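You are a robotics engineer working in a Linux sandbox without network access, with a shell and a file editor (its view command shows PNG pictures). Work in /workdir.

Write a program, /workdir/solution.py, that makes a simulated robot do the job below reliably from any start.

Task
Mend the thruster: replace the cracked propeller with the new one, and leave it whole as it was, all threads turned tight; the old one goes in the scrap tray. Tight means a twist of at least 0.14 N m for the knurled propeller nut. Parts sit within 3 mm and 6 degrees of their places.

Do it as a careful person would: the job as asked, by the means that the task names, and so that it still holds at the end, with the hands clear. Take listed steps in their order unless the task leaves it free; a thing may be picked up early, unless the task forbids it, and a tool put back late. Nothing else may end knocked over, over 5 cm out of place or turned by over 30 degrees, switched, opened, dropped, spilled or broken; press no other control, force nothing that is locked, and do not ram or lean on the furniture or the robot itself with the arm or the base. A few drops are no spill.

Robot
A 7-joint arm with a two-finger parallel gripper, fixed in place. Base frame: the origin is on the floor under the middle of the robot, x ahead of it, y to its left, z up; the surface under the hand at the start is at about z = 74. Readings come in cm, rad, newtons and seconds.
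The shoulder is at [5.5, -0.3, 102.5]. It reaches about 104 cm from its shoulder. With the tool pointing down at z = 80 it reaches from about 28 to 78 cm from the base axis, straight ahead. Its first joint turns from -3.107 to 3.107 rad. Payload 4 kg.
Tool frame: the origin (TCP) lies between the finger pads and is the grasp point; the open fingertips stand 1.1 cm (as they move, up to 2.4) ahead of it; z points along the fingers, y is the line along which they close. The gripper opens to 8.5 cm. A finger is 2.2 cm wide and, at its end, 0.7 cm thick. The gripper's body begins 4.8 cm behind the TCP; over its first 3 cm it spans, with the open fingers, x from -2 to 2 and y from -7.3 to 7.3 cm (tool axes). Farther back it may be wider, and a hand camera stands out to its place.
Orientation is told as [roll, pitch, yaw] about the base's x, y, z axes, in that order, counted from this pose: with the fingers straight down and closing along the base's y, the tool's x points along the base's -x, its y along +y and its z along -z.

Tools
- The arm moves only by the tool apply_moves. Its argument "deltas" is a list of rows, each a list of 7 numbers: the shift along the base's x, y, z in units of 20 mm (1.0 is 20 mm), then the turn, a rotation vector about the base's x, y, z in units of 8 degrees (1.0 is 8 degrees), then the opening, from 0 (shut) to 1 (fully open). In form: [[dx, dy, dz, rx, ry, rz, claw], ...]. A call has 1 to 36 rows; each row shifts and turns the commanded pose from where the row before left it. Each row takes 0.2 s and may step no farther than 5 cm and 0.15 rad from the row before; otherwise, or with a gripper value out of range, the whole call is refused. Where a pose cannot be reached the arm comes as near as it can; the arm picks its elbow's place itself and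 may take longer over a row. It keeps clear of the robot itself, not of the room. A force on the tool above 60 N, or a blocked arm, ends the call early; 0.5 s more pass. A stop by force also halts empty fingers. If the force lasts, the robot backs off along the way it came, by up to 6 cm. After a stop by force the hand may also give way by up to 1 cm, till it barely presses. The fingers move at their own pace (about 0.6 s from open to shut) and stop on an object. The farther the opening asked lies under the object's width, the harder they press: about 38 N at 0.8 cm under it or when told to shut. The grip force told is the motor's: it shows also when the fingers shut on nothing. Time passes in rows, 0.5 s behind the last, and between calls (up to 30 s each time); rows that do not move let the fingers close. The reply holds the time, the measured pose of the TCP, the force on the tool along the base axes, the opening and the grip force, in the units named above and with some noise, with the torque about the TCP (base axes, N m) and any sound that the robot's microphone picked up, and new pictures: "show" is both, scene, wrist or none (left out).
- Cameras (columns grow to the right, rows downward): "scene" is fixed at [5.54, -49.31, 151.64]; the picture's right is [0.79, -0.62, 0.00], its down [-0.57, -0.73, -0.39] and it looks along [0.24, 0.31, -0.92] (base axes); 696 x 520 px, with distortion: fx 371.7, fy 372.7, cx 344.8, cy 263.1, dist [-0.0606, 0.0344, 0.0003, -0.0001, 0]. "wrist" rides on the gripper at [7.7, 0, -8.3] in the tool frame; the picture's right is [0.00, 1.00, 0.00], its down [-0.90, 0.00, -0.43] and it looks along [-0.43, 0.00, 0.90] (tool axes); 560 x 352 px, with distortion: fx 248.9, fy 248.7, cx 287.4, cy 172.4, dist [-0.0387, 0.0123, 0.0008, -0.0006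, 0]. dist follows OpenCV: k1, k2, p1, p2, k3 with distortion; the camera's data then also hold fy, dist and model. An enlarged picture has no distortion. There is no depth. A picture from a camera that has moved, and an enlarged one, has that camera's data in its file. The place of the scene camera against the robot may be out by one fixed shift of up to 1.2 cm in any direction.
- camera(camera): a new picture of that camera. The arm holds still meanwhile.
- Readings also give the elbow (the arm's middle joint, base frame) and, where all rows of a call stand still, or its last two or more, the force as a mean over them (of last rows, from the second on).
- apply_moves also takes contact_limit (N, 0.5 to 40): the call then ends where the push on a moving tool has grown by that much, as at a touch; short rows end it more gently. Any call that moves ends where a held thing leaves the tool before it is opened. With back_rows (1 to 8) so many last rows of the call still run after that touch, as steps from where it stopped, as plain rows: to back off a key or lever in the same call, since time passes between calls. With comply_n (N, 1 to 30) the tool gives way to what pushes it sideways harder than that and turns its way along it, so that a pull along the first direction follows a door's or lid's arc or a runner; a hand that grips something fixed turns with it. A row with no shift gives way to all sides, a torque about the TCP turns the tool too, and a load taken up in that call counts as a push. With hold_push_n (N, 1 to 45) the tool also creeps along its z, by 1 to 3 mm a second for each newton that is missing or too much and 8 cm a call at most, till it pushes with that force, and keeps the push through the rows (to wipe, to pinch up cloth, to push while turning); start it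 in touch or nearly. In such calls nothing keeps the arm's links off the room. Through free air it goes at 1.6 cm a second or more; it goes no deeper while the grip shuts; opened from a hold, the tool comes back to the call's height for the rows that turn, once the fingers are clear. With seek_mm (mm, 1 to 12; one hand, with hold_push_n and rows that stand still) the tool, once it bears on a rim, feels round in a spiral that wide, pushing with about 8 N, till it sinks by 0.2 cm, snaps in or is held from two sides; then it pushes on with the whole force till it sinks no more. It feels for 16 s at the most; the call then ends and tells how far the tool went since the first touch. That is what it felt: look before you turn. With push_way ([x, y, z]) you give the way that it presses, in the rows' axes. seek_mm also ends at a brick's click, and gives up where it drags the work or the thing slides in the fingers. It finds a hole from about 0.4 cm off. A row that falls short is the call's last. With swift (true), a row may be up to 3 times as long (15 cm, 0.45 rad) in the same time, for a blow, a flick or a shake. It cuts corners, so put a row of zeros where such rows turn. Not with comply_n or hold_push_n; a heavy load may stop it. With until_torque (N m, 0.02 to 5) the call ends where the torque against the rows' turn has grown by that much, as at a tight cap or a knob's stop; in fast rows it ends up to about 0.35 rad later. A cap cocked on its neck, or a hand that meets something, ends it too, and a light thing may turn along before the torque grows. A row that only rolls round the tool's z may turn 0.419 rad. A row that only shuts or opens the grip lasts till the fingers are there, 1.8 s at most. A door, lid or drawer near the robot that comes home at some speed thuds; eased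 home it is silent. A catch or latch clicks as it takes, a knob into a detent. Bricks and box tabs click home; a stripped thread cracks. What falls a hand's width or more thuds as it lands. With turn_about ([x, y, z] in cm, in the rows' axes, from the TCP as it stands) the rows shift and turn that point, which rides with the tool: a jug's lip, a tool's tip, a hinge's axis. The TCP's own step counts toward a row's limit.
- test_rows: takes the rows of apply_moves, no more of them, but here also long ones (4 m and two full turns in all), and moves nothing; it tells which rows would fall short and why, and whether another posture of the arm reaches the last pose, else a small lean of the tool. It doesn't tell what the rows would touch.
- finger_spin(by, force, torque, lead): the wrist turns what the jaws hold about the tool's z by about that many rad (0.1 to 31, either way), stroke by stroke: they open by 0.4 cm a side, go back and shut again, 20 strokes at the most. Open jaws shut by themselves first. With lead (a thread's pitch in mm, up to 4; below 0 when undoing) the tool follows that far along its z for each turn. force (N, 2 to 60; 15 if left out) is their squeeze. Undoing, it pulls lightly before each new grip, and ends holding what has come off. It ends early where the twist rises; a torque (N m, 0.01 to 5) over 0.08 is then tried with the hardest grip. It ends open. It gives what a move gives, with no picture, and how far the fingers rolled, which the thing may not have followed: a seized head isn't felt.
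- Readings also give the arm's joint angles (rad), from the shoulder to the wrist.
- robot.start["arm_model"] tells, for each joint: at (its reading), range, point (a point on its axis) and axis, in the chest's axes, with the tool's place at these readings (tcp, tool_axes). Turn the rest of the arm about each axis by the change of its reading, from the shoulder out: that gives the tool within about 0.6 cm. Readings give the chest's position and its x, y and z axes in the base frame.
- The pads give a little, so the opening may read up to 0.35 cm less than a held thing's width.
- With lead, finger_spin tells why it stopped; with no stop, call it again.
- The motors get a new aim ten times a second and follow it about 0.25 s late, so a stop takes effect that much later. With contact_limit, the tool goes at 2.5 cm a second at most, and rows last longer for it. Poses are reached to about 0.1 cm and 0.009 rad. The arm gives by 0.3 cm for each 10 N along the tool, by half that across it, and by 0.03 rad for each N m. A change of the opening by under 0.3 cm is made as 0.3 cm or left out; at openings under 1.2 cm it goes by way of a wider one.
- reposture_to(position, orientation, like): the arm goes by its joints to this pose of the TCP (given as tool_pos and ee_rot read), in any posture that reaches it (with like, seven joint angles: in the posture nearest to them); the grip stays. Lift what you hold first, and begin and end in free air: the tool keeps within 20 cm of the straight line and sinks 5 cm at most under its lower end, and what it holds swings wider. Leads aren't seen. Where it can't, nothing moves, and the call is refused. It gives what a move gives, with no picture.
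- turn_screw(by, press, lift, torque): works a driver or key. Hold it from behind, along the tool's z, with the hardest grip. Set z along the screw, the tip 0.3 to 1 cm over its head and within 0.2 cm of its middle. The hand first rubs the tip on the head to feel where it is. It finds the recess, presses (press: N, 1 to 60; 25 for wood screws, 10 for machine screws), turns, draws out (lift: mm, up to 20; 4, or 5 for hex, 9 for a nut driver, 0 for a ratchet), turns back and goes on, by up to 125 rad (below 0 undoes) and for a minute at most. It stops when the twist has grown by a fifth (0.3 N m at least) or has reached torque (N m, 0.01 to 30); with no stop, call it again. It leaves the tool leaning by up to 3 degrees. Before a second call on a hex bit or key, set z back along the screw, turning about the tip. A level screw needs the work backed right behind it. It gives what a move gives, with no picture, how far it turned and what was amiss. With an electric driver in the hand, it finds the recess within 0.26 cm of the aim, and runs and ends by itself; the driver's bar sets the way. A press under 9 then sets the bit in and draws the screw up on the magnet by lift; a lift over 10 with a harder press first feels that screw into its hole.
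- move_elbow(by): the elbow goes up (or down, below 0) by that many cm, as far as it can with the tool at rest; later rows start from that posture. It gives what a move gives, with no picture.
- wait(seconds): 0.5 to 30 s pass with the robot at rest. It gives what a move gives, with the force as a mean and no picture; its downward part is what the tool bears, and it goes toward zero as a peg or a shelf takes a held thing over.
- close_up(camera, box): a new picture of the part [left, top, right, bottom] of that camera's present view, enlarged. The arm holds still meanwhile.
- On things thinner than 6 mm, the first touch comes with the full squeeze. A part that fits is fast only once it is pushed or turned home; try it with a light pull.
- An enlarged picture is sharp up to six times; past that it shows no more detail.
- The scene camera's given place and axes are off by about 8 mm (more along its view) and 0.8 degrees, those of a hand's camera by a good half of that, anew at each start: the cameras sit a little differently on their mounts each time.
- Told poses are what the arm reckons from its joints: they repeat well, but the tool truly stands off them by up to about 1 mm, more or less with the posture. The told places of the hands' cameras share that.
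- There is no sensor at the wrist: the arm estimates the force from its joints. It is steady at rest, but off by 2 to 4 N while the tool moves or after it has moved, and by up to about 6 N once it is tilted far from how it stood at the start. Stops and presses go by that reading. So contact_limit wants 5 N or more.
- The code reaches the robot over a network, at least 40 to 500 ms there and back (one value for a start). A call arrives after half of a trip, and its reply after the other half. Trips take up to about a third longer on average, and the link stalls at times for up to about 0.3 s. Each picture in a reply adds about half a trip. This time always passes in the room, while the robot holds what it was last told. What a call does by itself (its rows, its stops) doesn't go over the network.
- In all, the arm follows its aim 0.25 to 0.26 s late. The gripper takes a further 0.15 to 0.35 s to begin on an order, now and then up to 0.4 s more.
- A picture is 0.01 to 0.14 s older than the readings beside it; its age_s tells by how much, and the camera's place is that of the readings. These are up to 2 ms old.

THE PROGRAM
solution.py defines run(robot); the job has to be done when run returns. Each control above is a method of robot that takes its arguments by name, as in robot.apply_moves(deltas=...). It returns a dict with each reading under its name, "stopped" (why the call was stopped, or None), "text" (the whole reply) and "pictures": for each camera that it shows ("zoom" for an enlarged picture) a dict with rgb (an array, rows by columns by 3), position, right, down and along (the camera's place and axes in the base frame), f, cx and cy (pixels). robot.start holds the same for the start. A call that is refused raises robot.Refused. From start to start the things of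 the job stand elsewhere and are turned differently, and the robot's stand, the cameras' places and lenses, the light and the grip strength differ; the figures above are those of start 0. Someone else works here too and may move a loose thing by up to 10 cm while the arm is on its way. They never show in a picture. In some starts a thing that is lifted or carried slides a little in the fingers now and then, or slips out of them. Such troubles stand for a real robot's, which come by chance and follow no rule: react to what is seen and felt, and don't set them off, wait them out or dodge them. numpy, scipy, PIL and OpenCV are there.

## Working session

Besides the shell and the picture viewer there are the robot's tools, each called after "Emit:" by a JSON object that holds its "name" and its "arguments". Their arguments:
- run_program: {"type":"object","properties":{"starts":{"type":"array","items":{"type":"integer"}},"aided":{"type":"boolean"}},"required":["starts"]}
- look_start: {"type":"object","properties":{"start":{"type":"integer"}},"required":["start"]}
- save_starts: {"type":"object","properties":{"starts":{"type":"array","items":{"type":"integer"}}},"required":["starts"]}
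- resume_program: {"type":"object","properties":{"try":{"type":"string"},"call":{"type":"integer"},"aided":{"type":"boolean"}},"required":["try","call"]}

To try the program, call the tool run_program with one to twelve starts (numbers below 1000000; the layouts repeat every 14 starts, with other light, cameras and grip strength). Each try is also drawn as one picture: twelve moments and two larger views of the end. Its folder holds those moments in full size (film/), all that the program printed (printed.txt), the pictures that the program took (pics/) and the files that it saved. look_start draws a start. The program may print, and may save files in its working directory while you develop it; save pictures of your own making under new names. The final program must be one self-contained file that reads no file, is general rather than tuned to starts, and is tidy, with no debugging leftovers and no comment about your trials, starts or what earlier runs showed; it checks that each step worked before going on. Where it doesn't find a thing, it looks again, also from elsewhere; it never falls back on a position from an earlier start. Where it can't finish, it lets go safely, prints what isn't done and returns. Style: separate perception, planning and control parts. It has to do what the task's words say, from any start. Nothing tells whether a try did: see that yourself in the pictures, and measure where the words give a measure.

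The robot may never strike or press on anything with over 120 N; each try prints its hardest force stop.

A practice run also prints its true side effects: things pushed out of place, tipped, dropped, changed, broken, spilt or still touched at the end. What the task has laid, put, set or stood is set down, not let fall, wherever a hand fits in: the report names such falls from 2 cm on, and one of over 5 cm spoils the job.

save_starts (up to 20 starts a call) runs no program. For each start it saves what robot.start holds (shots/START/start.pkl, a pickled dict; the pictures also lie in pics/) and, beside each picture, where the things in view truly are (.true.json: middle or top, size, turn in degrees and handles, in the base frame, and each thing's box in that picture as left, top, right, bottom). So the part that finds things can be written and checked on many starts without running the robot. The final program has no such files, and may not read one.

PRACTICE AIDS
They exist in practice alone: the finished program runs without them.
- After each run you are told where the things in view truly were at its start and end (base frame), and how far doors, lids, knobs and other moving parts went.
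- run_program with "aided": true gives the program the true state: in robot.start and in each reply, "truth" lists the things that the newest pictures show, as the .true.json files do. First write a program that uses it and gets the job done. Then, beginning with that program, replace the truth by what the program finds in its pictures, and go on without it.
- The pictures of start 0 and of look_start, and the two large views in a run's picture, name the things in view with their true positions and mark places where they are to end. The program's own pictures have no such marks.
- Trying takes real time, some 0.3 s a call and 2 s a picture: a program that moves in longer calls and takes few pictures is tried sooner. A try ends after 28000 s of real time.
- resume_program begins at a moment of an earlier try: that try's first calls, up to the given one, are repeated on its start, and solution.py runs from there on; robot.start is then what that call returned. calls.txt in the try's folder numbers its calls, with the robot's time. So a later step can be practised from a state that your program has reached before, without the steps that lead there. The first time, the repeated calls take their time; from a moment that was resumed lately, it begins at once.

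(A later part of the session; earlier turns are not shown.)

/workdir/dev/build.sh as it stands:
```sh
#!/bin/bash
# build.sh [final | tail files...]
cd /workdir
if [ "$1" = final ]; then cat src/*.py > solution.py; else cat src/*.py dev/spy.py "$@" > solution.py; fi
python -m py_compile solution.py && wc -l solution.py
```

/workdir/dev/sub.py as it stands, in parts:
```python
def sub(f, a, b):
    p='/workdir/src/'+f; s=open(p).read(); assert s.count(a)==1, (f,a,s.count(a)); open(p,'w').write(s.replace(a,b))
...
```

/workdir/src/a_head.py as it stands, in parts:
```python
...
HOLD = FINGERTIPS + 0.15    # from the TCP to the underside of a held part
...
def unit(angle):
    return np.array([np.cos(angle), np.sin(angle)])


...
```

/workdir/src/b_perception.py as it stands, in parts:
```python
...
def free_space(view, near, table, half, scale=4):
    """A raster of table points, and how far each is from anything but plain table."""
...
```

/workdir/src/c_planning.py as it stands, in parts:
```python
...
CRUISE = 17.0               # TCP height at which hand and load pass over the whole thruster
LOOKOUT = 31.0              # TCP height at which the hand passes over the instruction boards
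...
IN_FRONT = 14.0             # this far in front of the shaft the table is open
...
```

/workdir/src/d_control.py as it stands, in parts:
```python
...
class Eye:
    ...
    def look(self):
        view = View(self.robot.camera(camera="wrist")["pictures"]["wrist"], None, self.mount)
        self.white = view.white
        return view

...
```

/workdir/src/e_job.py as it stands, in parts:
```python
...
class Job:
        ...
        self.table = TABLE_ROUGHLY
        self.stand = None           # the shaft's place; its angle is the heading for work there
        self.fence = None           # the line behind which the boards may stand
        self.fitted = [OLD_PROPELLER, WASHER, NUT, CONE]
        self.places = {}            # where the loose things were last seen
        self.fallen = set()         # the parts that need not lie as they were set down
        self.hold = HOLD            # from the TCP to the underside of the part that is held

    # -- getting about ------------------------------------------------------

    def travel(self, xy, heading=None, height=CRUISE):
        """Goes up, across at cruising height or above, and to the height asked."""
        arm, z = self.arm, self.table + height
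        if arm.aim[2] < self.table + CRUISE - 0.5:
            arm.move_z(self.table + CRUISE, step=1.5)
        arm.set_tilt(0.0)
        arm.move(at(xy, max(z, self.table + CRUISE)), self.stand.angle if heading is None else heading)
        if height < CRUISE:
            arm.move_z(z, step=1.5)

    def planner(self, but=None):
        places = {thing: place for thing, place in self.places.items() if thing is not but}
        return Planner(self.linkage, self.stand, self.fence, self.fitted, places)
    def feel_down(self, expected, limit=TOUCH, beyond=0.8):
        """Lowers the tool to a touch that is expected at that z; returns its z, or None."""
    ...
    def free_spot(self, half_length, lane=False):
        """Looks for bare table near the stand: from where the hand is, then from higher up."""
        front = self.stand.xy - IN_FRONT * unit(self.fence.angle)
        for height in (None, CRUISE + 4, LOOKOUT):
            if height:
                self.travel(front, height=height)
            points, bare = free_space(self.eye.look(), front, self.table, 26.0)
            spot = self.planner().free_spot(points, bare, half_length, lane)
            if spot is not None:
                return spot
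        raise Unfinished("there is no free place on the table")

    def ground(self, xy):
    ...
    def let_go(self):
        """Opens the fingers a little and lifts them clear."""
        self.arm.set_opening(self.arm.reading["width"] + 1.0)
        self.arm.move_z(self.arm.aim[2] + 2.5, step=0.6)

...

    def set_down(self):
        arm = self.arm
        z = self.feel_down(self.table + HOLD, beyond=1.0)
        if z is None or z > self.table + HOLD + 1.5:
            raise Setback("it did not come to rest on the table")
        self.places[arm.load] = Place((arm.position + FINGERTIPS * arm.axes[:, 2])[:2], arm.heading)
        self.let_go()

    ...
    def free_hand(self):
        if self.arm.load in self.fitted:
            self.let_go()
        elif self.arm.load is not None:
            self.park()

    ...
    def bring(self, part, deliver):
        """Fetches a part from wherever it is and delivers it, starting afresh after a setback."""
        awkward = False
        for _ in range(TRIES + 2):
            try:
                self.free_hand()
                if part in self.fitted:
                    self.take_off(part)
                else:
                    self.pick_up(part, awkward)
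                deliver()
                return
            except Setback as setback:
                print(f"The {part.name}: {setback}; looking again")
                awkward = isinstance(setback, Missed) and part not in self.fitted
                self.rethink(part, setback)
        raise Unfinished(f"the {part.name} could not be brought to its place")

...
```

```bash
cd /workdir; cat src/b_perception.py
```

```text
# ---------------------------------------------------------------------------
# Perception
# ---------------------------------------------------------------------------

# Ranges of hue (degrees), saturation and brightness; the bare table has brightness 1.
COLOURS = {
    "yellow": ((35, 68), (0.5, 1), (0.25, 9)),
    "orange": ((10, 34), (0.35, 1), (0.25, 9)),
    "red": ((-25, 10), (0.5, 1), (0.15, 9)),
    "blue": ((200, 250), (0.3, 1), (0.08, 9)),
    "green": ((115, 200), (0.07, 1), (0.06, 0.8)),
    "black": ((-60, 300), (0, 0.55), (0, 0.45)),
    "metal": ((-60, 300), (0, 0.3), (0.3, 9)),
    "table": ((-60, 300), (0, 0.2), (0.5, 1.5)),
}


def table_white(picture):
    """The colour in which a camera shows the grey table, taken from the plain, pale areas."""
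    rgb = cv2.blur(picture["rgb"].astype(np.float32), (5, 5))
    high, low = rgb.max(2), rgb.min(2)
    roughness = cv2.morphologyEx(high, cv2.MORPH_GRADIENT, np.ones((9, 9))) / (high + 1)
    pale = (high > 70) & (high - low < 0.27 * high)
    if not pale.any():
        return np.full(3, 160, np.float32)
    return np.median(rgb[pale & (roughness <= np.median(roughness[pale]))], axis=0)


class View:
    """A white-balanced picture with its camera model."""

    def __init__(self, picture, white=None, mount=np.zeros(6)):
        self.white = table_white(picture) if white is None else white
        self.rgb = cv2.GaussianBlur(picture["rgb"].astype(np.float32), (0, 0), 0.7) / self.white
        self.hsv = cv2.cvtColor(self.rgb, cv2.COLOR_RGB2HSV)
        self.told_origin = np.array(picture["position"], float)
        self.told_axes = np.array([picture["right"], picture["down"], picture["along"]], float)
        self.focal = np.array([picture["f"], picture.get("fy", picture["f"])])
        self.middle = np.array([picture["cx"], picture["cy"]]) - 0.5
        self.lens = picture.get("dist", np.zeros(5))
        self.remount(mount)

    def remount(self, mount):
        """Corrects the told pose by a shift and a turn in the camera's own axes."""
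        self.origin = self.told_origin + mount[:3] @ self.told_axes
        self.axes = Rotation.from_rotvec(mount[3:6]).as_matrix() @ self.told_axes
        return self

    def project(self, points):
        seen = (points - self.origin) @ self.axes.T
        x, y = np.moveaxis(seen[..., :2] / np.maximum(seen[..., 2:], 1e-3), -1, 0).clip(-3, 3)
        k1, k2, p1, p2, _ = self.lens
        r2 = x * x + y * y
        swell = 1 + k1 * r2 + k2 * r2 * r2
        bent = [x * swell + 2 * p1 * x * y + p2 * (r2 + 2 * x * x),
                y * swell + 2 * p2 * x * y + p1 * (r2 + 2 * y * y)]
        return np.stack(bent, axis=-1) * self.focal + self.middle

    def mask(self, colour):
        (h0, h1), (s0, s1), (v0, v1) = COLOURS[colour]
        hue, saturation, value = np.moveaxis(self.hsv, -1, 0)
        hue = (hue + 60) % 360 - 60
        return ((hue >= h0) & (hue <= h1) & (saturation >= s0) & (saturation <= s1 + 1e-3)
                & (value >= v0) & (value <= v1)).astype(np.float32)

    def sample(self, image, points):
        pixels = self.project(points).astype(np.float32)
        return cv2.remap(image, pixels[..., 0], pixels[..., 1], cv2.INTER_LINEAR)


def grid(half, scale):
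    """Offsets of a square raster with `scale` cells to the cm, centred on its middle cell."""
    cells = int(np.ceil(half * scale))
    steps = np.arange(-cells, cells + 1) / scale
    return np.stack(np.meshgrid(steps, steps), axis=-1)


def disc(width):
    return cv2.getStructuringElement(cv2.MORPH_ELLIPSE, (width, width))


def correlate(image, kernel):
    return cv2.filter2D(image.astype(np.float32), -1, kernel.astype(np.float32),
                        borderType=cv2.BORDER_CONSTANT)


def peak(scores, points, region):
    """The best score inside the region, and the middle of its hilltop."""
    scores = np.where(region.holds(points), scores, -9)
    best = np.unravel_index(scores.argmax(), scores.shape)
    weights = np.maximum(scores - scores[best] + 0.04, 0)
    weights *= np.linalg.norm(points - points[best], axis=-1) < 0.6
    return (points * weights[..., None]).sum((0, 1)) / weights.sum(), float(scores[best])


def outline_kernels(outline, scale):
    """Averaging kernels for the inside of an outline and for a band round it."""
    cells = len(grid(np.linalg.norm(outline, axis=1).max() + 1, scale))
    inside = np.zeros((cells, cells), np.uint8)
    cv2.fillPoly(inside, [np.round((outline * scale + cells // 2) * 16).astype(np.int32)], 1, shift=4)
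    band = cv2.dilate(inside, disc(2 * round(0.7 * scale) + 1)) - inside
    return inside / inside.sum(), band / band.sum()


def find_outline(view, thing, region, z):
    """Best fit of the thing's coloured outline at the level z: first roughly, then finely."""
    own = cv2.morphologyEx(view.mask(thing.colour), cv2.MORPH_CLOSE, disc(9))
    evidence = own - 0.5 * view.mask("table") * (1 - own)
    size = np.linalg.norm(thing.outline, axis=1).max() + 1
    best = Place(region.middle)
    for scale, turns in ((3, np.arange(0, np.pi, 0.08)), (10, np.arange(-0.09, 0.1, 0.01))):
        points = region.middle + grid(region.radius + size, scale)
        own_map, evidence_map = (view.sample(image, at(points, z)) for image in (own, evidence))
        fits = []
        for angle in [0.0] if thing in SKINS else best.angle + turns:
            inside, band = outline_kernels(turned(thing.outline, angle), scale)
            scores = correlate(evidence_map, inside) - correlate(own_map, band)
            xy, score = peak(scores, points, region)
            fits.append(Place(xy, angle, score))
        best = max(fits, key=lambda fit: fit.score)
        region = Region(best.xy, 1.0)
    return best


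def circle_scores(plan, radii, scale):
    """For each radius a map of how clearly a circular edge runs round each cell (up to 1)."""
    levels = np.log(cv2.GaussianBlur(plan, (0, 0), scale / 40) + 0.08)
    slopes = cv2.Sobel(levels, -1, 1, 0) + 1j * cv2.Sobel(levels, -1, 0, 1)
    energy = (np.abs(slopes) ** 2).sum(2)
    edges = (slopes ** 2).sum(2) / (energy + 4 * np.median(energy[plan.sum(2) > 0]) + 1e-4)
    maps = []
    for radius in radii:
        offsets = grid(radius + 0.3, scale)
        spokes = offsets[..., 0] + 1j * offsets[..., 1]
        ring = np.exp(-0.5 * ((np.abs(spokes) - radius) / max(0.7 / scale, 0.025)) ** 2)
        kernel = ring * np.exp(2j * np.angle(spokes)) / ring.sum()
        maps.append(correlate(edges.real, kernel.real) + correlate(edges.imag, kernel.imag))
    return maps


def find_ring(view, part, region, z):
    """Best fit of a part's round top face with its hole, at the level z."""
    scale = 40 if region.radius < 2 else 12
    points = region.middle + grid(region.radius + part.radius + 0.3, scale)
    plan = view.sample(view.rgb, at(points, z))
    if not plan.any():
        return Place(region.middle)
    hole, rim = np.maximum(circle_scores(plan, (part.bore, part.radius), scale), 0)
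    radii = np.linalg.norm(grid(part.radius, scale), axis=-1)
    face = (radii > part.bore + 0.1) & (radii < part.radius - 0.1)
    coloured = correlate(view.sample(view.mask(part.colour), at(points, z)), face / face.sum())
    xy, score = peak(np.sqrt(hole * rim) * np.minimum(2 * coloured, 1), points, region)
    return Place(xy, 0.0, score)


def find_screws(view, stand, z):
    """The plate's bright screw heads in the picture, as {corner: pixel}."""
    found = {}
    for corner, near in enumerate(stand.world(SCREWS)):
        points = near + grid(1.5, 30)
        plan = view.sample(view.rgb, at(points, z))
        if not plan.any(2).all():
            continue
        xy, score = peak(circle_scores(plan, [SCREW_RADIUS], 30)[0], points, Region(near, 0.9))
        radii = np.linalg.norm(points - xy, axis=-1)
        head, around = plan[radii < 0.2].mean(), plan[(radii > 0.45) & (radii < 0.6)].mean()
        if score > 0.5 and head > 1.4 * around:
            found[corner] = view.project(at(xy, z))
    return found


def extents(pixels):
    """How far a set of pixels reaches in each direction of the compass."""
    return (pixels @ COMPASS.T).max(0)


def patch_extents(view, colour, skin):
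    """The extents of the coloured patch where these points would show, or None."""
    expected = np.zeros(view.rgb.shape[:2], np.uint8)
    cv2.fillConvexPoly(expected, cv2.convexHull(view.project(skin).astype(np.int32)), 1)
    patches = cv2.connectedComponents(view.mask(colour).astype(np.uint8))[1]
    shares = np.bincount(patches[expected > 0], minlength=2)[1:]
    pixels = np.argwhere(patches == 1 + shares.argmax())[:, ::-1]
    if shares.max() == 0 or len(pixels) < 0.4 * expected.sum():
        return None
    return extents(pixels) + 0.3


def posed_skin(part, z, x, y, angle=0.0, pitch=0.0):
    """The skin of a part that rests on the level z, with its top pitched towards `angle`."""
    skin = Rotation.from_euler("yz", [pitch, angle]).apply(SKINS[part] - 0.4 * part.height * UP)
    return skin + [x, y, z - skin[:, 2].min()]


def find_silhouette(view, part, near, z, on_its_side=False):
    """Fit of a part that stands, or lies on its side, on the level z to a close-up."""
    seen = patch_extents(view, part.colour, posed_skin(part, z, *near))
    if seen is None:
        return Place(near)
    pixel = distance(view.origin, at(near, z)) / view.focal[0]

    def misfit(pose):
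        return (extents(view.project(posed_skin(part, z, *pose))) - seen) * pixel

    starts, bounds = [near], (-np.inf, np.inf)
    if on_its_side:
        starts = [[*near, angle, 1.7] for angle in np.arange(6) * np.pi / 3]
        bounds = ([-np.inf] * 3 + [1.5], [np.inf] * 3 + [2.0])
    rough = min((least_squares(misfit, start, bounds=bounds) for start in starts),
                key=lambda fit: fit.cost)
    fit = least_squares(misfit, rough.x, bounds=bounds, loss="cauchy", f_scale=0.02)
    score = float(np.mean(np.abs(fit.fun) < 0.06))
    return Place(fit.x[:2], fit.x[2], score, 1) if on_its_side else Place(fit.x, 0.0, score)


def find_closely(view, part, near, z):
    """Exact place of an upright part with its underside at the level z, in a close-up."""
    if part is CONE:
        return find_silhouette(view, part, near, z)
    return find_ring(view, part, Region(near, 1.0), z + part.height)


def find_fallen(view, part, near, z):
    """The same for a part that has fallen: it may be upright, upside down or on its side."""
    fits = [find_closely(view, part, near, z)]
    if part in UNDERSIDES:
        underside = find_closely(view, UNDERSIDES[part], near, z)
        # An underside fits as a top face too, so the benefit of the doubt is its own.
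        fits.append(Place(underside.xy, 0.0, 1.15 * underside.score, 2))
    if part in SKINS and max(fit.score for fit in fits) < 0.7:
        fits.append(find_silhouette(view, part, near, z, on_its_side=True))
    return max(fits, key=lambda fit: fit.score)


def find_widely(view, thing, region, z):
    """Rough place of a thing with its underside at the level z, in a whole picture."""
    if thing is NUT:
        return find_ring(view, thing, region, z + thing.height)
    return find_outline(view, thing, region, z + thing.height * (0.5 if thing.radius else 1.0))


def find_stands(view, region, table):
    """Places where a yellow patch of the cone's size shows above a green plate, best first."""
    points = region.middle + grid(region.radius, 4)
    yellow = view.sample(view.mask("yellow"), at(points, table + CONE.seat + 1.1)) > 0.5
    count, patches = cv2.connectedComponents((yellow & region.holds(points)).astype(np.uint8))
    stands = []
    for cone in (points[patches == label] for label in range(1, count)):
        if 1.5 < len(cone) / 16 < 14:
            plate = find_widely(view, PLATE, Region(cone.mean(0), 1.0), table)
            stands.append(Place(cone.mean(0), plate.angle, plate.score))
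    return sorted((stand for stand in stands if stand.score > 0.1), key=lambda stand: -stand.score)


def calibrate(overviews, close_ups, stand, table):
    """Fits the wrist camera's true mounting and the stand's place to views from several sides.

    The cone's outline comes first; it tells where to look for the plate's screws.
    Returns the mounting and the stand, or None where the views do not agree.
    """
    screw_z, cone_z = table + PLATE.height + 0.04, table + CONE.seat
    cones = [(view, patch_extents(view, CONE.colour, SKINS[CONE] + at(stand.xy, cone_z)))
             for view in close_ups]
    cones = [(view, seen) for view, seen in cones if seen is not None]
    screws = []

    def misfit(x):
        heads = at(Place(x[6:8], x[8]).world(SCREWS), screw_z)
        skin = SKINS[CONE] + at(x[6:8], cone_z)
        return np.concatenate(
            [x[:3] / 0.5, x[3:6] / 0.008, [(x[8] - stand.angle) / 0.1]]
            + [(extents(view.remount(x).project(skin)) - seen) / 2.5 for view, seen in cones]
            + [(view.remount(x).project(heads[corner]) - pixel) / 0.25
               for view, corner, pixel in screws])

    x = least_squares(misfit, np.r_[np.zeros(6), stand.xy, stand.angle], loss="soft_l1").x
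    screws += [(view, *screw) for view in overviews
               for screw in find_screws(view.remount(x), Place(x[6:8], x[8]), screw_z).items()]
    fit = least_squares(misfit, least_squares(misfit, x, loss="soft_l1").x, loss="cauchy")
    if len(cones) < 4 or len(screws) < 6 or np.median(np.abs(fit.fun)) > 1.0:
        return None
    return fit.x[:6], Place(fit.x[6:8], fit.x[8], float(np.median(np.abs(fit.fun))))


def free_space(view, near, table, half, scale=4):
    """A raster of table points, and how far each is from anything but plain table."""
    level = np.log(cv2.GaussianBlur(view.hsv[..., 2], (0, 0), 1.0) + 0.05)
    plain = cv2.morphologyEx(level, cv2.MORPH_GRADIENT, np.ones((3, 3))) < 0.13
    points = near + grid(half, scale)
    bare = view.sample(view.mask("table") * plain, at(points, table)) > 0.5
    bare = cv2.morphologyEx(bare.astype(np.uint8), cv2.MORPH_CLOSE, np.ones((2, 2)))
    return points, cv2.distanceTransform(np.pad(bare, 1), cv2.DIST_L2, 5)[1:-1, 1:-1] / scale
```

```bash
cd /workdir; cat dev/spy.py dev/x_drop.py dev/x_flip.py dev/lg.sh dev/sum.sh dev/sub.py; cat runs/029_start10/printed.txt; cat runs/029_start9/printed.txt
```

```text
# ======================= DEV ONLY =======================
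import traceback as _tb, inspect as _insp, pickle as _pk, json as _js, os as _os
_log = open('log.txt', 'a', buffering=1)
def _L(*a): print(*a, file=_log)
np.set_printoptions(precision=3, suppress=True, linewidth=200)
_T = {t.name: t for t in (TRAY, CONE, NUT, WASHER, OLD_PROPELLER, NEW_PROPELLER)}
_J = []
def _pl(p): return None if p is None else (np.array(p.xy), float(p.angle))
def _state():
    j = _J[0]; a = j.arm
    return dict(hold=j.hold, table=j.table, stand=_pl(j.stand), fence=_pl(j.fence), fitted=[p.name for p in j.fitted], places={t.name: _pl(p) for t, p in j.places.items()},
                mount=j.eye.mount, white=j.eye.white, opening=a.opening, load=a.load and a.load.name, aim=a.aim, aim_axes=a.aim_axes)
class _Spy:
    def __init__(s, r): s._r = r; s.start = r.start; s.Refused = r.Refused; s.n = 0; s.last = r.start; s.seen = {}; s.st = open('states.pkl', 'ab')
    def __getattr__(s, name):
        f = getattr(s._r, name)
        def call(**k):
            if _J: _pk.dump((s.n, _state(), {a: b for a, b in s.last.items() if a not in ('pictures', 'truth')}), s.st); s.st.flush()
            s.n += 1
            st = [fr.function for fr in _insp.stack(0)[1:9] if fr.function not in ('send', '<genexpr>', '<lambda>', 'move_z', 'run', '_run0', 'w', 'bring', '<module>', '_run_code')]
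            try: r = f(**k)
            except s.Refused as e: _L(s.n, name, 'REFUSED', e); raise
            kk = {a: b for a, b in k.items() if a not in ('deltas', 'camera')}
            if 'tool_pos' in r:
                s.last = r
                extra = [l for l in r['text'].split('\n') if not l.startswith(('t:', 'tool_pos', 'ee_rot', 'ft_force', 'wrist_torque', 'width', 'grip_force', 'joint', 'elbow', 'chest', 'mean force', 'stopped'))]
                _L(s.n, '<'.join(st[:3]), kk or '', 't', r['t'], r['tool_pos'], r['ee_rot'], 'F', r['ft_force'], 'w', r['width'], 'j3,7', r['joint angles'][2], r['joint angles'][6], r['stopped'] or '', '|'.join(extra))
            else: _L(s.n, '<'.join(st[:3]), name, kk or '')
            for t in r.get('truth', []):
                if 'centre' in t or 'top' in t:
                    v = (t.get('centre', t.get('top')), t.get('yaw'), t.get('tilt'))
                    if s.seen.get(t['name']) != v and r.get('pictures'):
                        s.seen[t['name']] = v
                        _L('      TRUE', t['name'], *v, 'rel', np.round(np.array(v[0]) - s.last['tool_pos'], 2))
            return r
        return call
def _trace(name, owner=None):
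    f = getattr(owner, name) if owner else globals()[name]
    def w(*a, **k):
        r = f(*a, **k)
        _L('      ', name, [x.name for x in a if isinstance(x, Thing)], r)
        return r
    if owner: setattr(owner, name, w)
    else: globals()[name] = w
for _n in ('find_widely', 'find_closely', 'find_fallen', 'calibrate'): _trace(_n)
_trace('slide', Planner); _trace('free_spot', Planner); _trace('hover', Job)
_init0 = Job.__init__
def _init(self, robot): _init0(self, robot); _J.append(self)
Job.__init__ = _init
_print0 = print
def print(*a, **k):
    _print0(*a, **k)
    if 'file' not in k: _print0('   >>>', *a, file=_log)
_run0 = run
def run(robot):
    _pk.dump({a: b for a, b in robot.start.items()}, open('start.pkl', 'wb'))
    try: _run0(_Spy(robot))
    except Exception: _L(_tb.format_exc()); print(_tb.format_exc()[-600:])
def _resume(robot, d, n):
    """the Job as it was after call n of the try in d"""
    f = open(d + '/states.pkl', 'rb'); spy = _Spy(robot); spy.start = _pk.load(open(d + '/start.pkl', 'rb')); spy.n = n
    while True:
        k, s, last = _pk.load(f)
        if k == n: break
    _pk.dump(spy.start, open('start.pkl', 'wb'))
    j = Job(spy); a = j.arm; P = lambda p: Place(*p)
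    j.table, j.stand, j.fence = s['table'], P(s['stand']), P(s['fence'])
    j.fitted = [_T[x] for x in s['fitted']]; j.places = {_T[x]: P(p) for x, p in s['places'].items()}
    j.hold = s.get('hold', HOLD)
    j.eye.mount, j.eye.white = s['mount'], s['white']
    a.reading = spy.last = last; a.opening, a.load, a.aim, a.aim_axes = s['opening'], _T.get(s['load']), s['aim'], s['aim_axes']
    return j


# fault injection: open the fingers once in some carries
_WHO = globals().get('_WHO', {'propeller nut': 1, 'washer': 1, 'cracked propeller': 1, 'new propeller': 1, 'spinner cone': 1})
class _Faulty:
    def __init__(s, r):
        s._r = r; s.start = r.start; s.Refused = r.Refused; s.done = {}; s.budget = None; s.key = None
        s.rng = np.random.default_rng(int(r.start['pictures']['wrist']['rgb'].astype(np.int64).sum()) % 2**31)
    def __getattr__(s, name): return getattr(s._r, name)
    def apply_moves(s, **k):
        if not _J or _J[0].arm.load is None or len(k) > 1: return s._r.apply_moves(**k)
        j = _J[0]; part = j.arm.load; key = (part.name, OLD_PROPELLER in j.fitted or part is OLD_PROPELLER)
        if part in j.fitted or key in s.done and s.done[key] is None: return s._r.apply_moves(**k)
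        if key not in s.done: s.done[key] = s.rng.uniform(0, 22) if s.rng.random() < _WHO.get(part.name, 0) else None
        if s.done[key] is None: return s._r.apply_moves(**k)
        rows = k['deltas']; z = j.arm.position[2]
        for i, row in enumerate(rows):
            z += 2 * row[2]
            if z > j.table + 7: s.done[key] -= 2 * np.linalg.norm(row[:3])
            if s.done[key] <= 0:
                s.done[key] = None
                w = (j.arm.reading['width'] + 0.7) / FULL_OPENING
                new = [list(r) for r in rows[:i + 3]]
                for r in new[i:]: r[6] = w
                s._r.apply_moves(deltas=new)
                r = s._r.apply_moves(deltas=[[0] * 7])
                r['stopped'] = 'the held thing left the tool'
                print('INJECT', part.name, 'at', np.round(j.stand.local(np.array(r['tool_pos'][:2])), 1), round(r['tool_pos'][2] - j.table, 1))
                return r
        return s._r.apply_moves(**k)
_run1 = run
def run(robot): _run1(_Faulty(robot))

def _steps(self):
    def tip(part, turns):
        def step():
            p = self.locate(part)
            self.stand_up(part, replace(p, tipped=turns, angle=self.stand.angle)); self.fallen.add(part)
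            self.bring(part, self.park)
        return step
    s = _steps0(self)
    return s[:4] + [('nut flip', tip(NUT, 2)), ('washer flip', tip(WASHER, 2)), ('washer edge', tip(WASHER, 1))] + s[4:]
_steps0 = Job.steps
Job.steps = _steps
#!/bin/bash
# lg.sh rundir from to : compact log
grep -v "TRUE.*\(damper\|cradle\|leaflet\|mailer\|label\|plate\|tray\)" $1/log.txt | awk -v a=$2 -v b=$3 '/^[0-9]+ /{n=$1} n>=a && n<=b' | sed -e 's/np.float64//g; s/stopped in row \([0-9]*\): the force on the tool changed.*only to[^|]*/TOUCH/; s/stopped in row \([0-9]*\): the force on the tool changed[^|]*\(heard.*\)\?/TOUCH\1 \2/; s/Place(xy=array//; s/\(\.[0-9][0-9][0-9]\)[0-9]*/\1/g; s/contact_limit/cl/; s/ j3,7 / j /; s/  */ /g' | cut -c1-${4:-200}
#!/bin/bash
# sum.sh NNN : one line per try
for d in /workdir/runs/$1_start*; do python - $d <<'P'
import sys,re
d=sys.argv[1]; L=open(d+'/log.txt').read().split('\n')
def sc(tag,fn):
    o=[]
    for i,l in enumerate(L):
        if tag in l:
            for x in L[i+1:i+25]:
                if re.match(r'\d+ ',x): break
                if fn in x: o.append(x.split("'")[1].split()[-1][:3]+re.search(r'score=(-?[\d.]{1,4})',x).group(1)[1:])
    return ' '.join(o)
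print(d.split('/')[-1],'cal',[re.search(r'score=([\d.]{4})',l).group(1) if 'score' in l else None for l in L if 'calibrate [' in l],'seek',sum('seek_hole' in l for l in L),'slide',sum(' slide [' in l for l in L),'| wide',sc('look<look_over','find_widely'),'| near',sc('see_closely<pick_up','find_closely'),'| hand',sc('see_closely<put_on','find_closely'),'| seat',sc('see_closely<check','find_closely'))
P
done
def sub(f, a, b):
    p='/workdir/src/'+f; s=open(p).read(); assert s.count(a)==1, (f,a,s.count(a)); open(p,'w').write(s.replace(a,b))
def between(f, a, b, new):
    p='/workdir/src/'+f; s=open(p).read(); i=s.index(a); j=s.index(b,i); open(p,'w').write(s[:i]+new+s[j:])
A='a_head.py'; B='b_perception.py'; C='c_planning.py'; D='d_control.py'; E='e_job.py'
Done: find the thruster
INJECT spinner cone at [-0. -0.] 14.6
The spinner cone: the arm was stopped on its way; looking again
The spinner cone: it did not come to rest on the table; looking again
The spinner cone: it did not come to rest on the table; looking again
The spinner cone: it did not come to rest on the table; looking again
The spinner cone: it did not come to rest on the table; looking again
The spinner cone: it did not come to rest on the table; looking again
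The spinner cone: it did not come to rest on the table; looking again
The spinner cone: it did not come to rest on the table; looking again
Stopped: the spinner cone could not be brought to its place. Not done: take the cone off, unscrew the nut, take the washer off, nut flip, washer flip, washer edge, scrap the cracked propeller, fit the new propeller, put the washer back, tighten the nut, put the cone back.
The hand could not withdraw: it did not come to rest on the table
Done: find the thruster
INJECT spinner cone at [  1.1 -11.2] 16.9
The spinner cone: it left the fingers; looking again
Done: take the cone off
Done: unscrew the nut
Done: take the washer off
Done: nut flip
Stopped: the fingers did not close on it. Not done: washer flip, washer edge, scrap the cracked propeller, fit the new propeller, put the washer back, tighten the nut, put the cone back.
```

```bash
cd /workdir; grep -n "INJECT" runs/029_start10/log.txt; dev/lg.sh runs/029_start10 45 110 260 | grep -v "travel\|settle" | head -60
```

```text
135:   >>> INJECT spinner cone at [-0. -0.] 14.6
46 move<feel_down<set_down {'cl': 7.0} t 69.1 [27.92, -46.6, 78.18] [-0.003, -0.002, 0.789] F [0.0, -1.3, 1.5] w 1.36 j -0.023 -1.234 TOUCH9 
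47 move<feel_down<set_down t 69.9 [27.92, -46.58, 78.4] [-0.003, -0.002, 0.789] F [0.4, -0.9, -0.2] w 1.36 j -0.023 -1.234 
48 move<feel_down<set_down {'cl': 5.0} t 71.6 [27.95, -46.64, 78.18] [-0.003, -0.002, 0.789] F [0.4, -0.4, 0.2] w 1.36 j -0.021 -1.232 TOUCH5 
 >>> The spinner cone: it did not come to rest on the table; looking again
49 move<park<free_hand t 73.2 [27.91, -46.57, 80.18] [-0.003, -0.002, 0.789] F [0.1, 0.5, -0.8] w 1.36 j -0.019 -1.229 
52 look<free_spot<park camera 
 TRUE yellow spinner cone [27.9, -46.7, 88.0] -135.0 0 rel [ 0.02 -0.09 -2.89]
 free_spot [] [ 26.395 -47.816]
55 move<feel_down<set_down {'cl': 7.0} t 82.0 [26.43, -47.88, 78.17] [-0.003, -0.002, 0.789] F [-1.3, -0.4, 0.0] w 1.36 j -0.002 -1.18 TOUCH9 
56 move<feel_down<set_down t 82.8 [26.43, -47.89, 78.41] [-0.003, -0.002, 0.789] F [-1.3, -1.7, -0.9] w 1.36 j -0.002 -1.18 
57 move<feel_down<set_down {'cl': 5.0} t 84.3 [26.4, -47.88, 78.18] [-0.003, -0.002, 0.789] F [-0.5, 0.0, 0.2] w 1.36 j 0.0 -1.178 TOUCH4 
 >>> The spinner cone: it did not come to rest on the table; looking again
58 move<park<free_hand t 85.9 [26.39, -47.82, 80.17] [-0.003, -0.002, 0.789] F [0.6, 2.3, -1.5] w 1.36 j 0.002 -1.176 
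61 look<free_spot<park camera 
 TRUE yellow spinner cone [26.4, -47.9, 88.0] -135.0 0 rel [ 0. -0.04 -2.88]
 free_spot [] [ 26.395 -47.816]
64 move<feel_down<set_down {'cl': 7.0} t 94.5 [26.42, -47.89, 78.2] [-0.003, -0.002, 0.789] F [0.4, 1.2, 0.1] w 1.36 j 0.016 -1.166 TOUCH9 
65 move<feel_down<set_down t 95.3 [26.44, -47.89, 78.38] [-0.003, -0.002, 0.789] F [0.6, 1.3, -1.4] w 1.36 j 0.016 -1.166 
66 move<feel_down<set_down {'cl': 5.0} t 97.0 [26.41, -47.84, 78.2] [-0.003, -0.002, 0.789] F [1.6, 1.2, -0.9] w 1.36 j 0.016 -1.164 TOUCH5 
 >>> The spinner cone: it did not come to rest on the table; looking again
67 move<park<free_hand t 98.6 [26.39, -47.83, 80.15] [-0.003, -0.002, 0.789] F [1.8, 0.9, -1.3] w 1.36 j 0.021 -1.162 
70 look<free_spot<park camera 
 free_spot [] [ 25.395 -49.066]
73 move<feel_down<set_down {'cl': 7.0} t 107.4 [25.45, -49.12, 78.2] [0.0, 0.005, 0.789] F [1.0, 0.6, 2.3] w 1.36 j 0.042 -1.129 TOUCH9 
74 move<feel_down<set_down t 108.2 [25.44, -49.1, 78.46] [-0.002, 0.005, 0.787] F [0.5, -0.3, 0.6] w 1.36 j 0.042 -1.129 
75 move<feel_down<set_down {'cl': 5.0} t 109.8 [25.46, -49.12, 78.19] [0.0, 0.005, 0.787] F [1.4, -0.2, 1.4] w 1.36 j 0.044 -1.129 TOUCH5 
 >>> The spinner cone: it did not come to rest on the table; looking again
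76 move<park<free_hand t 111.4 [25.45, -49.07, 80.22] [-0.002, 0.005, 0.787] F [-0.8, 0.3, -0.9] w 1.36 j 0.047 -1.127 
79 look<free_spot<park camera 
 TRUE yellow spinner cone [25.4, -49.1, 88.0] -135.0 0 rel [-0.05 -0.02 -2.88]
 free_spot [] [ 26.145 -48.066]
82 move<feel_down<set_down {'cl': 7.0} t 120.0 [26.2, -48.09, 78.21] [0.0, 0.004, 0.787] F [0.5, 0.2, 1.9] w 1.36 j 0.058 -1.136 TOUCH9 
83 move<feel_down<set_down t 120.8 [26.2, -48.07, 78.44] [0.0, 0.004, 0.787] F [0.5, 0.9, 1.2] w 1.36 j 0.058 -1.136 
84 move<feel_down<set_down {'cl': 5.0} t 122.4 [26.2, -48.09, 78.23] [0.0, 0.004, 0.787] F [0.3, 1.2, 2.3] w 1.36 j 0.059 -1.134 TOUCH5 
 >>> The spinner cone: it did not come to rest on the table; looking again
85 move<park<free_hand t 124.0 [26.2, -48.05, 80.17] [0.0, 0.004, 0.787] F [0.3, 1.4, 0.9] w 1.36 j 0.065 -1.134 
88 look<free_spot<park camera 
 TRUE yellow spinner cone [26.1, -48.2, 88.0] -135.0 0 rel [-0.06 -0.08 -2.95]
 free_spot [] [ 25.145 -49.316]
91 move<feel_down<set_down {'cl': 7.0} t 132.6 [25.2, -49.32, 78.22] [0.0, 0.004, 0.787] F [1.4, 0.1, 1.3] w 1.36 j 0.075 -1.096 TOUCH9 
92 move<feel_down<set_down t 133.4 [25.2, -49.31, 78.43] [0.0, 0.004, 0.787] F [0.7, 0.1, 0.7] w 1.36 j 0.077 -1.096 
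93 move<feel_down<set_down {'cl': 5.0} t 135.0 [25.21, -49.31, 78.18] [0.0, 0.004, 0.787] F [0.7, -0.4, 1.3] w 1.36 j 0.077 -1.094 TOUCH5 
 >>> The spinner cone: it did not come to rest on the table; looking again
94 move<park<free_hand t 136.6 [25.21, -49.36, 80.27] [0.0, 0.004, 0.787] F [-0.3, 0.7, -1.3] w 1.36 j 0.082 -1.094 
97 look<free_spot<park camera 
 TRUE yellow spinner cone [25.2, -49.4, 88.0] -135.0 0 rel [ 0.01 -0.06 -2.91]
 free_spot [] [ 25.645 -48.816]
100 move<feel_down<set_down {'cl': 7.0} t 145.2 [25.71, -48.85, 78.21] [0.0, 0.004, 0.787] F [-0.7, -0.5, 1.1] w 1.36 j 0.089 -1.096 TOUCH9 
101 move<feel_down<set_down t 146.1 [25.73, -48.85, 78.44] [0.0, 0.004, 0.787] F [0.0, -0.6, 0.1] w 1.33 j 0.091 -1.096 
102 move<feel_down<set_down {'cl': 5.0} t 147.7 [25.72, -48.87, 78.24] [0.0, 0.004, 0.787] F [0.2, -0.7, 1.0] w 1.33 j 0.091 -1.094 TOUCH5 
 >>> The spinner cone: it did not come to rest on the table; looking again
 >>> Stopped: the spinner cone could not be brought to its place. Not done: take the cone off, unscrew the nut, take the washer off, nut flip, washer flip, washer edge, scrap the cracked propeller, fit the new propeller, put the washer back, tighten the nut, p
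103 move<park<free_hand t 149.3 [25.67, -48.84, 80.26] [0.0, 0.003, 0.785] F [0.3, 0.6, -0.4] w 1.33 j 0.096 -1.096 
106 look<free_spot<park camera 
 TRUE yellow spinner cone [25.6, -48.9, 88.0] -135.0 0 rel [-0.04 -0.11 -2.9 ]
 free_spot [] [ 26.395 -47.816]
109 move<feel_down<set_down {'cl': 7.0} t 157.9 [26.44, -47.83, 78.22] [0.0, 0.004, 0.787] F [1.7, 0.7, 2.1] w 1.33 j 0.101 -1.105 TOUCH9 
110 move<feel_down<set_down t 158.7 [26.46, -47.85, 78.45] [0.0, 0.004, 0.787] F [1.4, 0.7, 1.6] w 1.33 j 0.101 -1.107 
```

```bash
cd /workdir; tail -40 runs/029_start9/log.txt | cut -c1-260
```

```text
230 move<park<step  t 587.9 [13.43, -44.39, 80.57] [0.0, -0.002, 0.789] F [4.6, 0.1, 0.9] w 2.59 j3,7 0.883 -0.237  
231 move<travel<park  t 590.0 [13.44, -44.41, 91.05] [-0.001, 0.0, 0.787] F [3.9, -1.0, 1.5] w 2.59 j3,7 1.035 -0.375  
232 move<travel<park  t 590.9 [13.42, -44.4, 90.98] [-0.001, -0.002, 0.787] F [4.2, -0.7, 2.1] w 2.59 j3,7 1.033 -0.374  
233 look<free_spot<park camera 
      TRUE knurled propeller nut [13.4, -44.4, 89.1] 69.0 0 rel [-0.02  0.   -1.88]
      TRUE scrap tray [17.8, -71.6, 74.4] -33.0 None rel [  4.38 -27.2  -16.58]
      TRUE scrap tray [17.8, -71.6, 75.2] -33.0 0 rel [  4.38 -27.2  -15.78]
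       free_spot [] [ 15.293 -55.37 ]
234 move<travel<park  t 593.6 [15.38, -55.37, 91.11] [-0.001, 0.0, 0.787] F [5.6, -0.3, 1.9] w 2.59 j3,7 0.942 -0.478  
235 move<travel<park  t 595.8 [15.35, -55.34, 80.61] [-0.001, -0.002, 0.786] F [4.1, -0.6, 1.2] w 2.59 j3,7 0.873 -0.393  
236 move<feel_down<set_down {'contact_limit': 7.0} t 598.3 [15.35, -55.36, 77.6] [-0.001, -0.002, 0.786] F [2.6, -1.3, 1.5] w 2.59 j3,7 0.843 -0.374  
237 move<feel_down<set_down {'contact_limit': 5.0} t 601.3 [15.3, -55.37, 76.59] [-0.002, -0.002, 0.787] F [3.9, -1.0, 1.0] w 2.59 j3,7 0.831 -0.367 stopped in row 11: the force on the tool changed by as much as was asked; the commanded pose now lies on the ro
238 set_opening<let_go<set_down  t 602.6 [15.3, -55.37, 76.59] [-0.002, -0.002, 0.787] F [4.1, -1.3, 0.7] w 3.6 j3,7 0.831 -0.367  
239 move<let_go<set_down  t 604.5 [15.37, -55.33, 79.09] [-0.004, -0.002, 0.787] F [3.6, -0.1, 1.2] w 3.6 j3,7 0.85 -0.387  
   >>> Done: nut flip
240 move<travel<look_over  t 606.9 [15.37, -55.34, 90.99] [-0.004, -0.002, 0.785] F [4.3, -0.8, 0.7] w 3.6 j3,7 0.922 -0.485  
241 move<travel<look_over  t 608.6 [20.54, -47.37, 94.01] [-0.005, 0.0, 0.785] F [4.5, -0.1, 0.7] w 3.6 j3,7 1.004 -0.574  
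242 set_opening<look_over<sight  t 609.9 [20.54, -47.36, 94.01] [-0.002, -0.002, 0.785] F [3.5, -0.9, 1.1] w 8.51 j3,7 1.004 -0.574  
243 look<look_over<sight camera 
      TRUE knurled propeller nut [15.3, -55.4, 74.6] 69.0 0 rel [ -5.24  -8.04 -19.41]
      TRUE scrap tray [17.8, -71.6, 74.4] -33.0 None rel [ -2.74 -24.24 -19.61]
      TRUE scrap tray [17.8, -71.6, 75.2] -33.0 0 rel [ -2.74 -24.24 -18.81]
       find_widely ['washer'] Place(xy=array([ 20.574, -47.363]), angle=0.0, score=0.9389812350273132, tipped=0)
244 close_up<see_closely<see_loose close_up {'box': [237, 98, 331, 157]}
      TRUE scrap tray [17.8, -71.6, 74.4] -33.0 None rel [ -2.74 -24.24 -19.61]
      TRUE scrap tray [17.8, -71.6, 75.2] -33.0 0 rel [ -2.74 -24.24 -18.81]
       find_closely ['washer'] Place(xy=array([ 20.523, -47.382]), angle=0.0, score=0.9609386920928955, tipped=0)
245 set_opening<hover<stand_up  t 611.9 [20.54, -47.36, 94.01] [-0.002, -0.002, 0.785] F [3.3, -0.8, 1.3] w 3.17 j3,7 1.004 -0.574  
246 move<travel<hover  t 613.0 [20.57, -47.42, 90.92] [-0.002, -0.002, 0.785] F [3.7, -1.2, 2.3] w 3.17 j3,7 0.974 -0.548  
247 move<hover<stand_up {'contact_limit': 8.0} t 618.5 [20.55, -47.35, 79.19] [0.0, -0.002, 0.785] F [3.5, -1.3, 2.8] w 3.17 j3,7 0.853 -0.421  
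       hover ['washer'] None
248 move<settle<take_hold  t 619.4 [20.57, -47.38, 78.99] [-0.002, -0.002, 0.785] F [4.0, -0.4, 3.2] w 3.17 j3,7 0.85 -0.419  
249 move<settle<take_hold  t 620.7 [20.49, -47.38, 78.33] [-0.002, -0.002, 0.785] F [4.2, -2.7, 1.6] w 3.17 j3,7 0.841 -0.41  
250 move<take_hold<stand_up {'contact_limit': 6.0} t 622.7 [20.53, -47.42, 76.59] [-0.002, -0.002, 0.785] F [4.8, -2.0, 3.4] w 3.17 j3,7 0.817 -0.394  
251 set_opening<grip<take_hold  t 624.2 [20.54, -47.4, 76.6] [-0.002, -0.002, 0.785] F [5.0, -2.1, 3.4] w 0.0 j3,7 0.817 -0.394  
252 set_opening<grip<take_hold  t 625.6 [20.54, -47.4, 76.6] [-0.002, -0.002, 0.785] F [4.8, -2.0, 3.5] w 3.2 j3,7 0.817 -0.394  
   >>> Stopped: the fingers did not close on it. Not done: washer flip, washer edge, scrap the cracked propeller, fit the new propeller, put the washer back, tighten the nut, put the cone back.
253 move<travel<withdraw  t 628.3 [20.58, -47.36, 91.05] [-0.003, -0.002, 0.785] F [3.5, -0.6, -0.2] w 3.2 j3,7 0.983 -0.546  
254 move<travel<withdraw  t 630.0 [17.58, -52.89, 99.02] [-0.001, -0.002, 0.785] F [4.7, -0.6, 1.0] w 3.2 j3,7 0.979 -0.574  
255 set_opening<withdraw  t 631.5 [17.57, -52.87, 99.0] [-0.001, -0.002, 0.785] F [4.5, -0.7, 1.3] w 8.51 j3,7 0.979 -0.572  
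```

```bash
cd /workdir; cp -r src dev/src_v3; python - <<'P'
import sys; sys.path.insert(0,'dev')
from sub import *
sub(E,'''    def set_down(self):
        arm = self.arm
        z = self.feel_down(self.table + HOLD, beyond=1.0)
        if z is None or z > self.table + HOLD + 1.5:
''','''    def set_down(self):
        """Lowers the held part, which may have slid in the fingers, onto the table and lets go."""
        arm = self.arm
        z = self.feel_down(self.table + HOLD, beyond=1.0)
        if z is None or z > self.table + HOLD + arm.load.height + 1.0:
''')
sub(E,'''        self.free_hand()
        self.travel(self.stand.xy - IN_FRONT * unit(self.fence.angle), height=CRUISE + 8)
''','''        front = self.stand.xy - IN_FRONT * unit(self.fence.angle)
        try:
            self.free_hand()
        except (Unfinished, Setback):
            if self.arm.load is not None:
                self.travel(front)
                self.feel_down(self.table + HOLD, beyond=1.0)
                self.let_go()
        self.travel(front, height=CRUISE + 8)
''')
P
grep -n "IN_FRONT" src/*.py; dev/build.sh dev/x_drop.py
```

```text
src/c_planning.py:8:IN_FRONT = 14.0             # this far in front of the shaft the table is open
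src/c_planning.py:132:        open_table = self.stand.xy - IN_FRONT * unit(self.fence.angle)
src/c_planning.py:146:        return (self.fence.local(xy)[0] < -BOARD_BEHIND - IN_FRONT
src/e_job.py:148:        front = self.stand.xy - IN_FRONT * unit(self.fence.angle)
src/e_job.py:507:        front = self.stand.xy - IN_FRONT * unit(self.fence.angle)
1446 solution.py
```

```bash
cd /workdir; python - <<'P'
import sys; sys.path.insert(0,'dev')
from sub import *
sub(E,'''        front = self.stand.xy - IN_FRONT * unit(self.fence.angle)
        try:
''','''        try:
''')
sub(E,'''                self.travel(front)
''','''                self.travel(self.front)
''')
sub(E,'''        self.travel(front, height=CRUISE + 8)
''','''        self.travel(self.front, height=CRUISE + 8)
''')
sub(E,'''        front = self.stand.xy - IN_FRONT * unit(self.fence.angle)
        for height in (None, CRUISE + 4, LOOKOUT):
            if height:
                self.travel(front, height=height)
            points, bare = free_space(self.eye.look(), front, self.table, 26.0)
''','''        for height in (None, CRUISE + 4, LOOKOUT):
            if height:
                self.travel(self.front, height=height)
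            points, bare = free_space(self.eye.look(), self.front, self.table, 26.0)
''')
sub(E,'''    # -- getting about ------------------------------------------------------
''','''    # -- getting about ------------------------------------------------------

    @property
    def front(self):
        """A place over the open table in front of the stand."""
        return self.stand.xy - IN_FRONT * unit(self.fence.angle)
''')
P
cat > /tmp/who.py <<'P'

_WHO = {'propeller nut': 0.45, 'washer': 0.45, 'cracked propeller': 0.6, 'new propeller': 0.6, 'spinner cone': 0.3}
P
dev/build.sh /tmp/who.py dev/x_drop.py
```

```text
1451 solution.py
```

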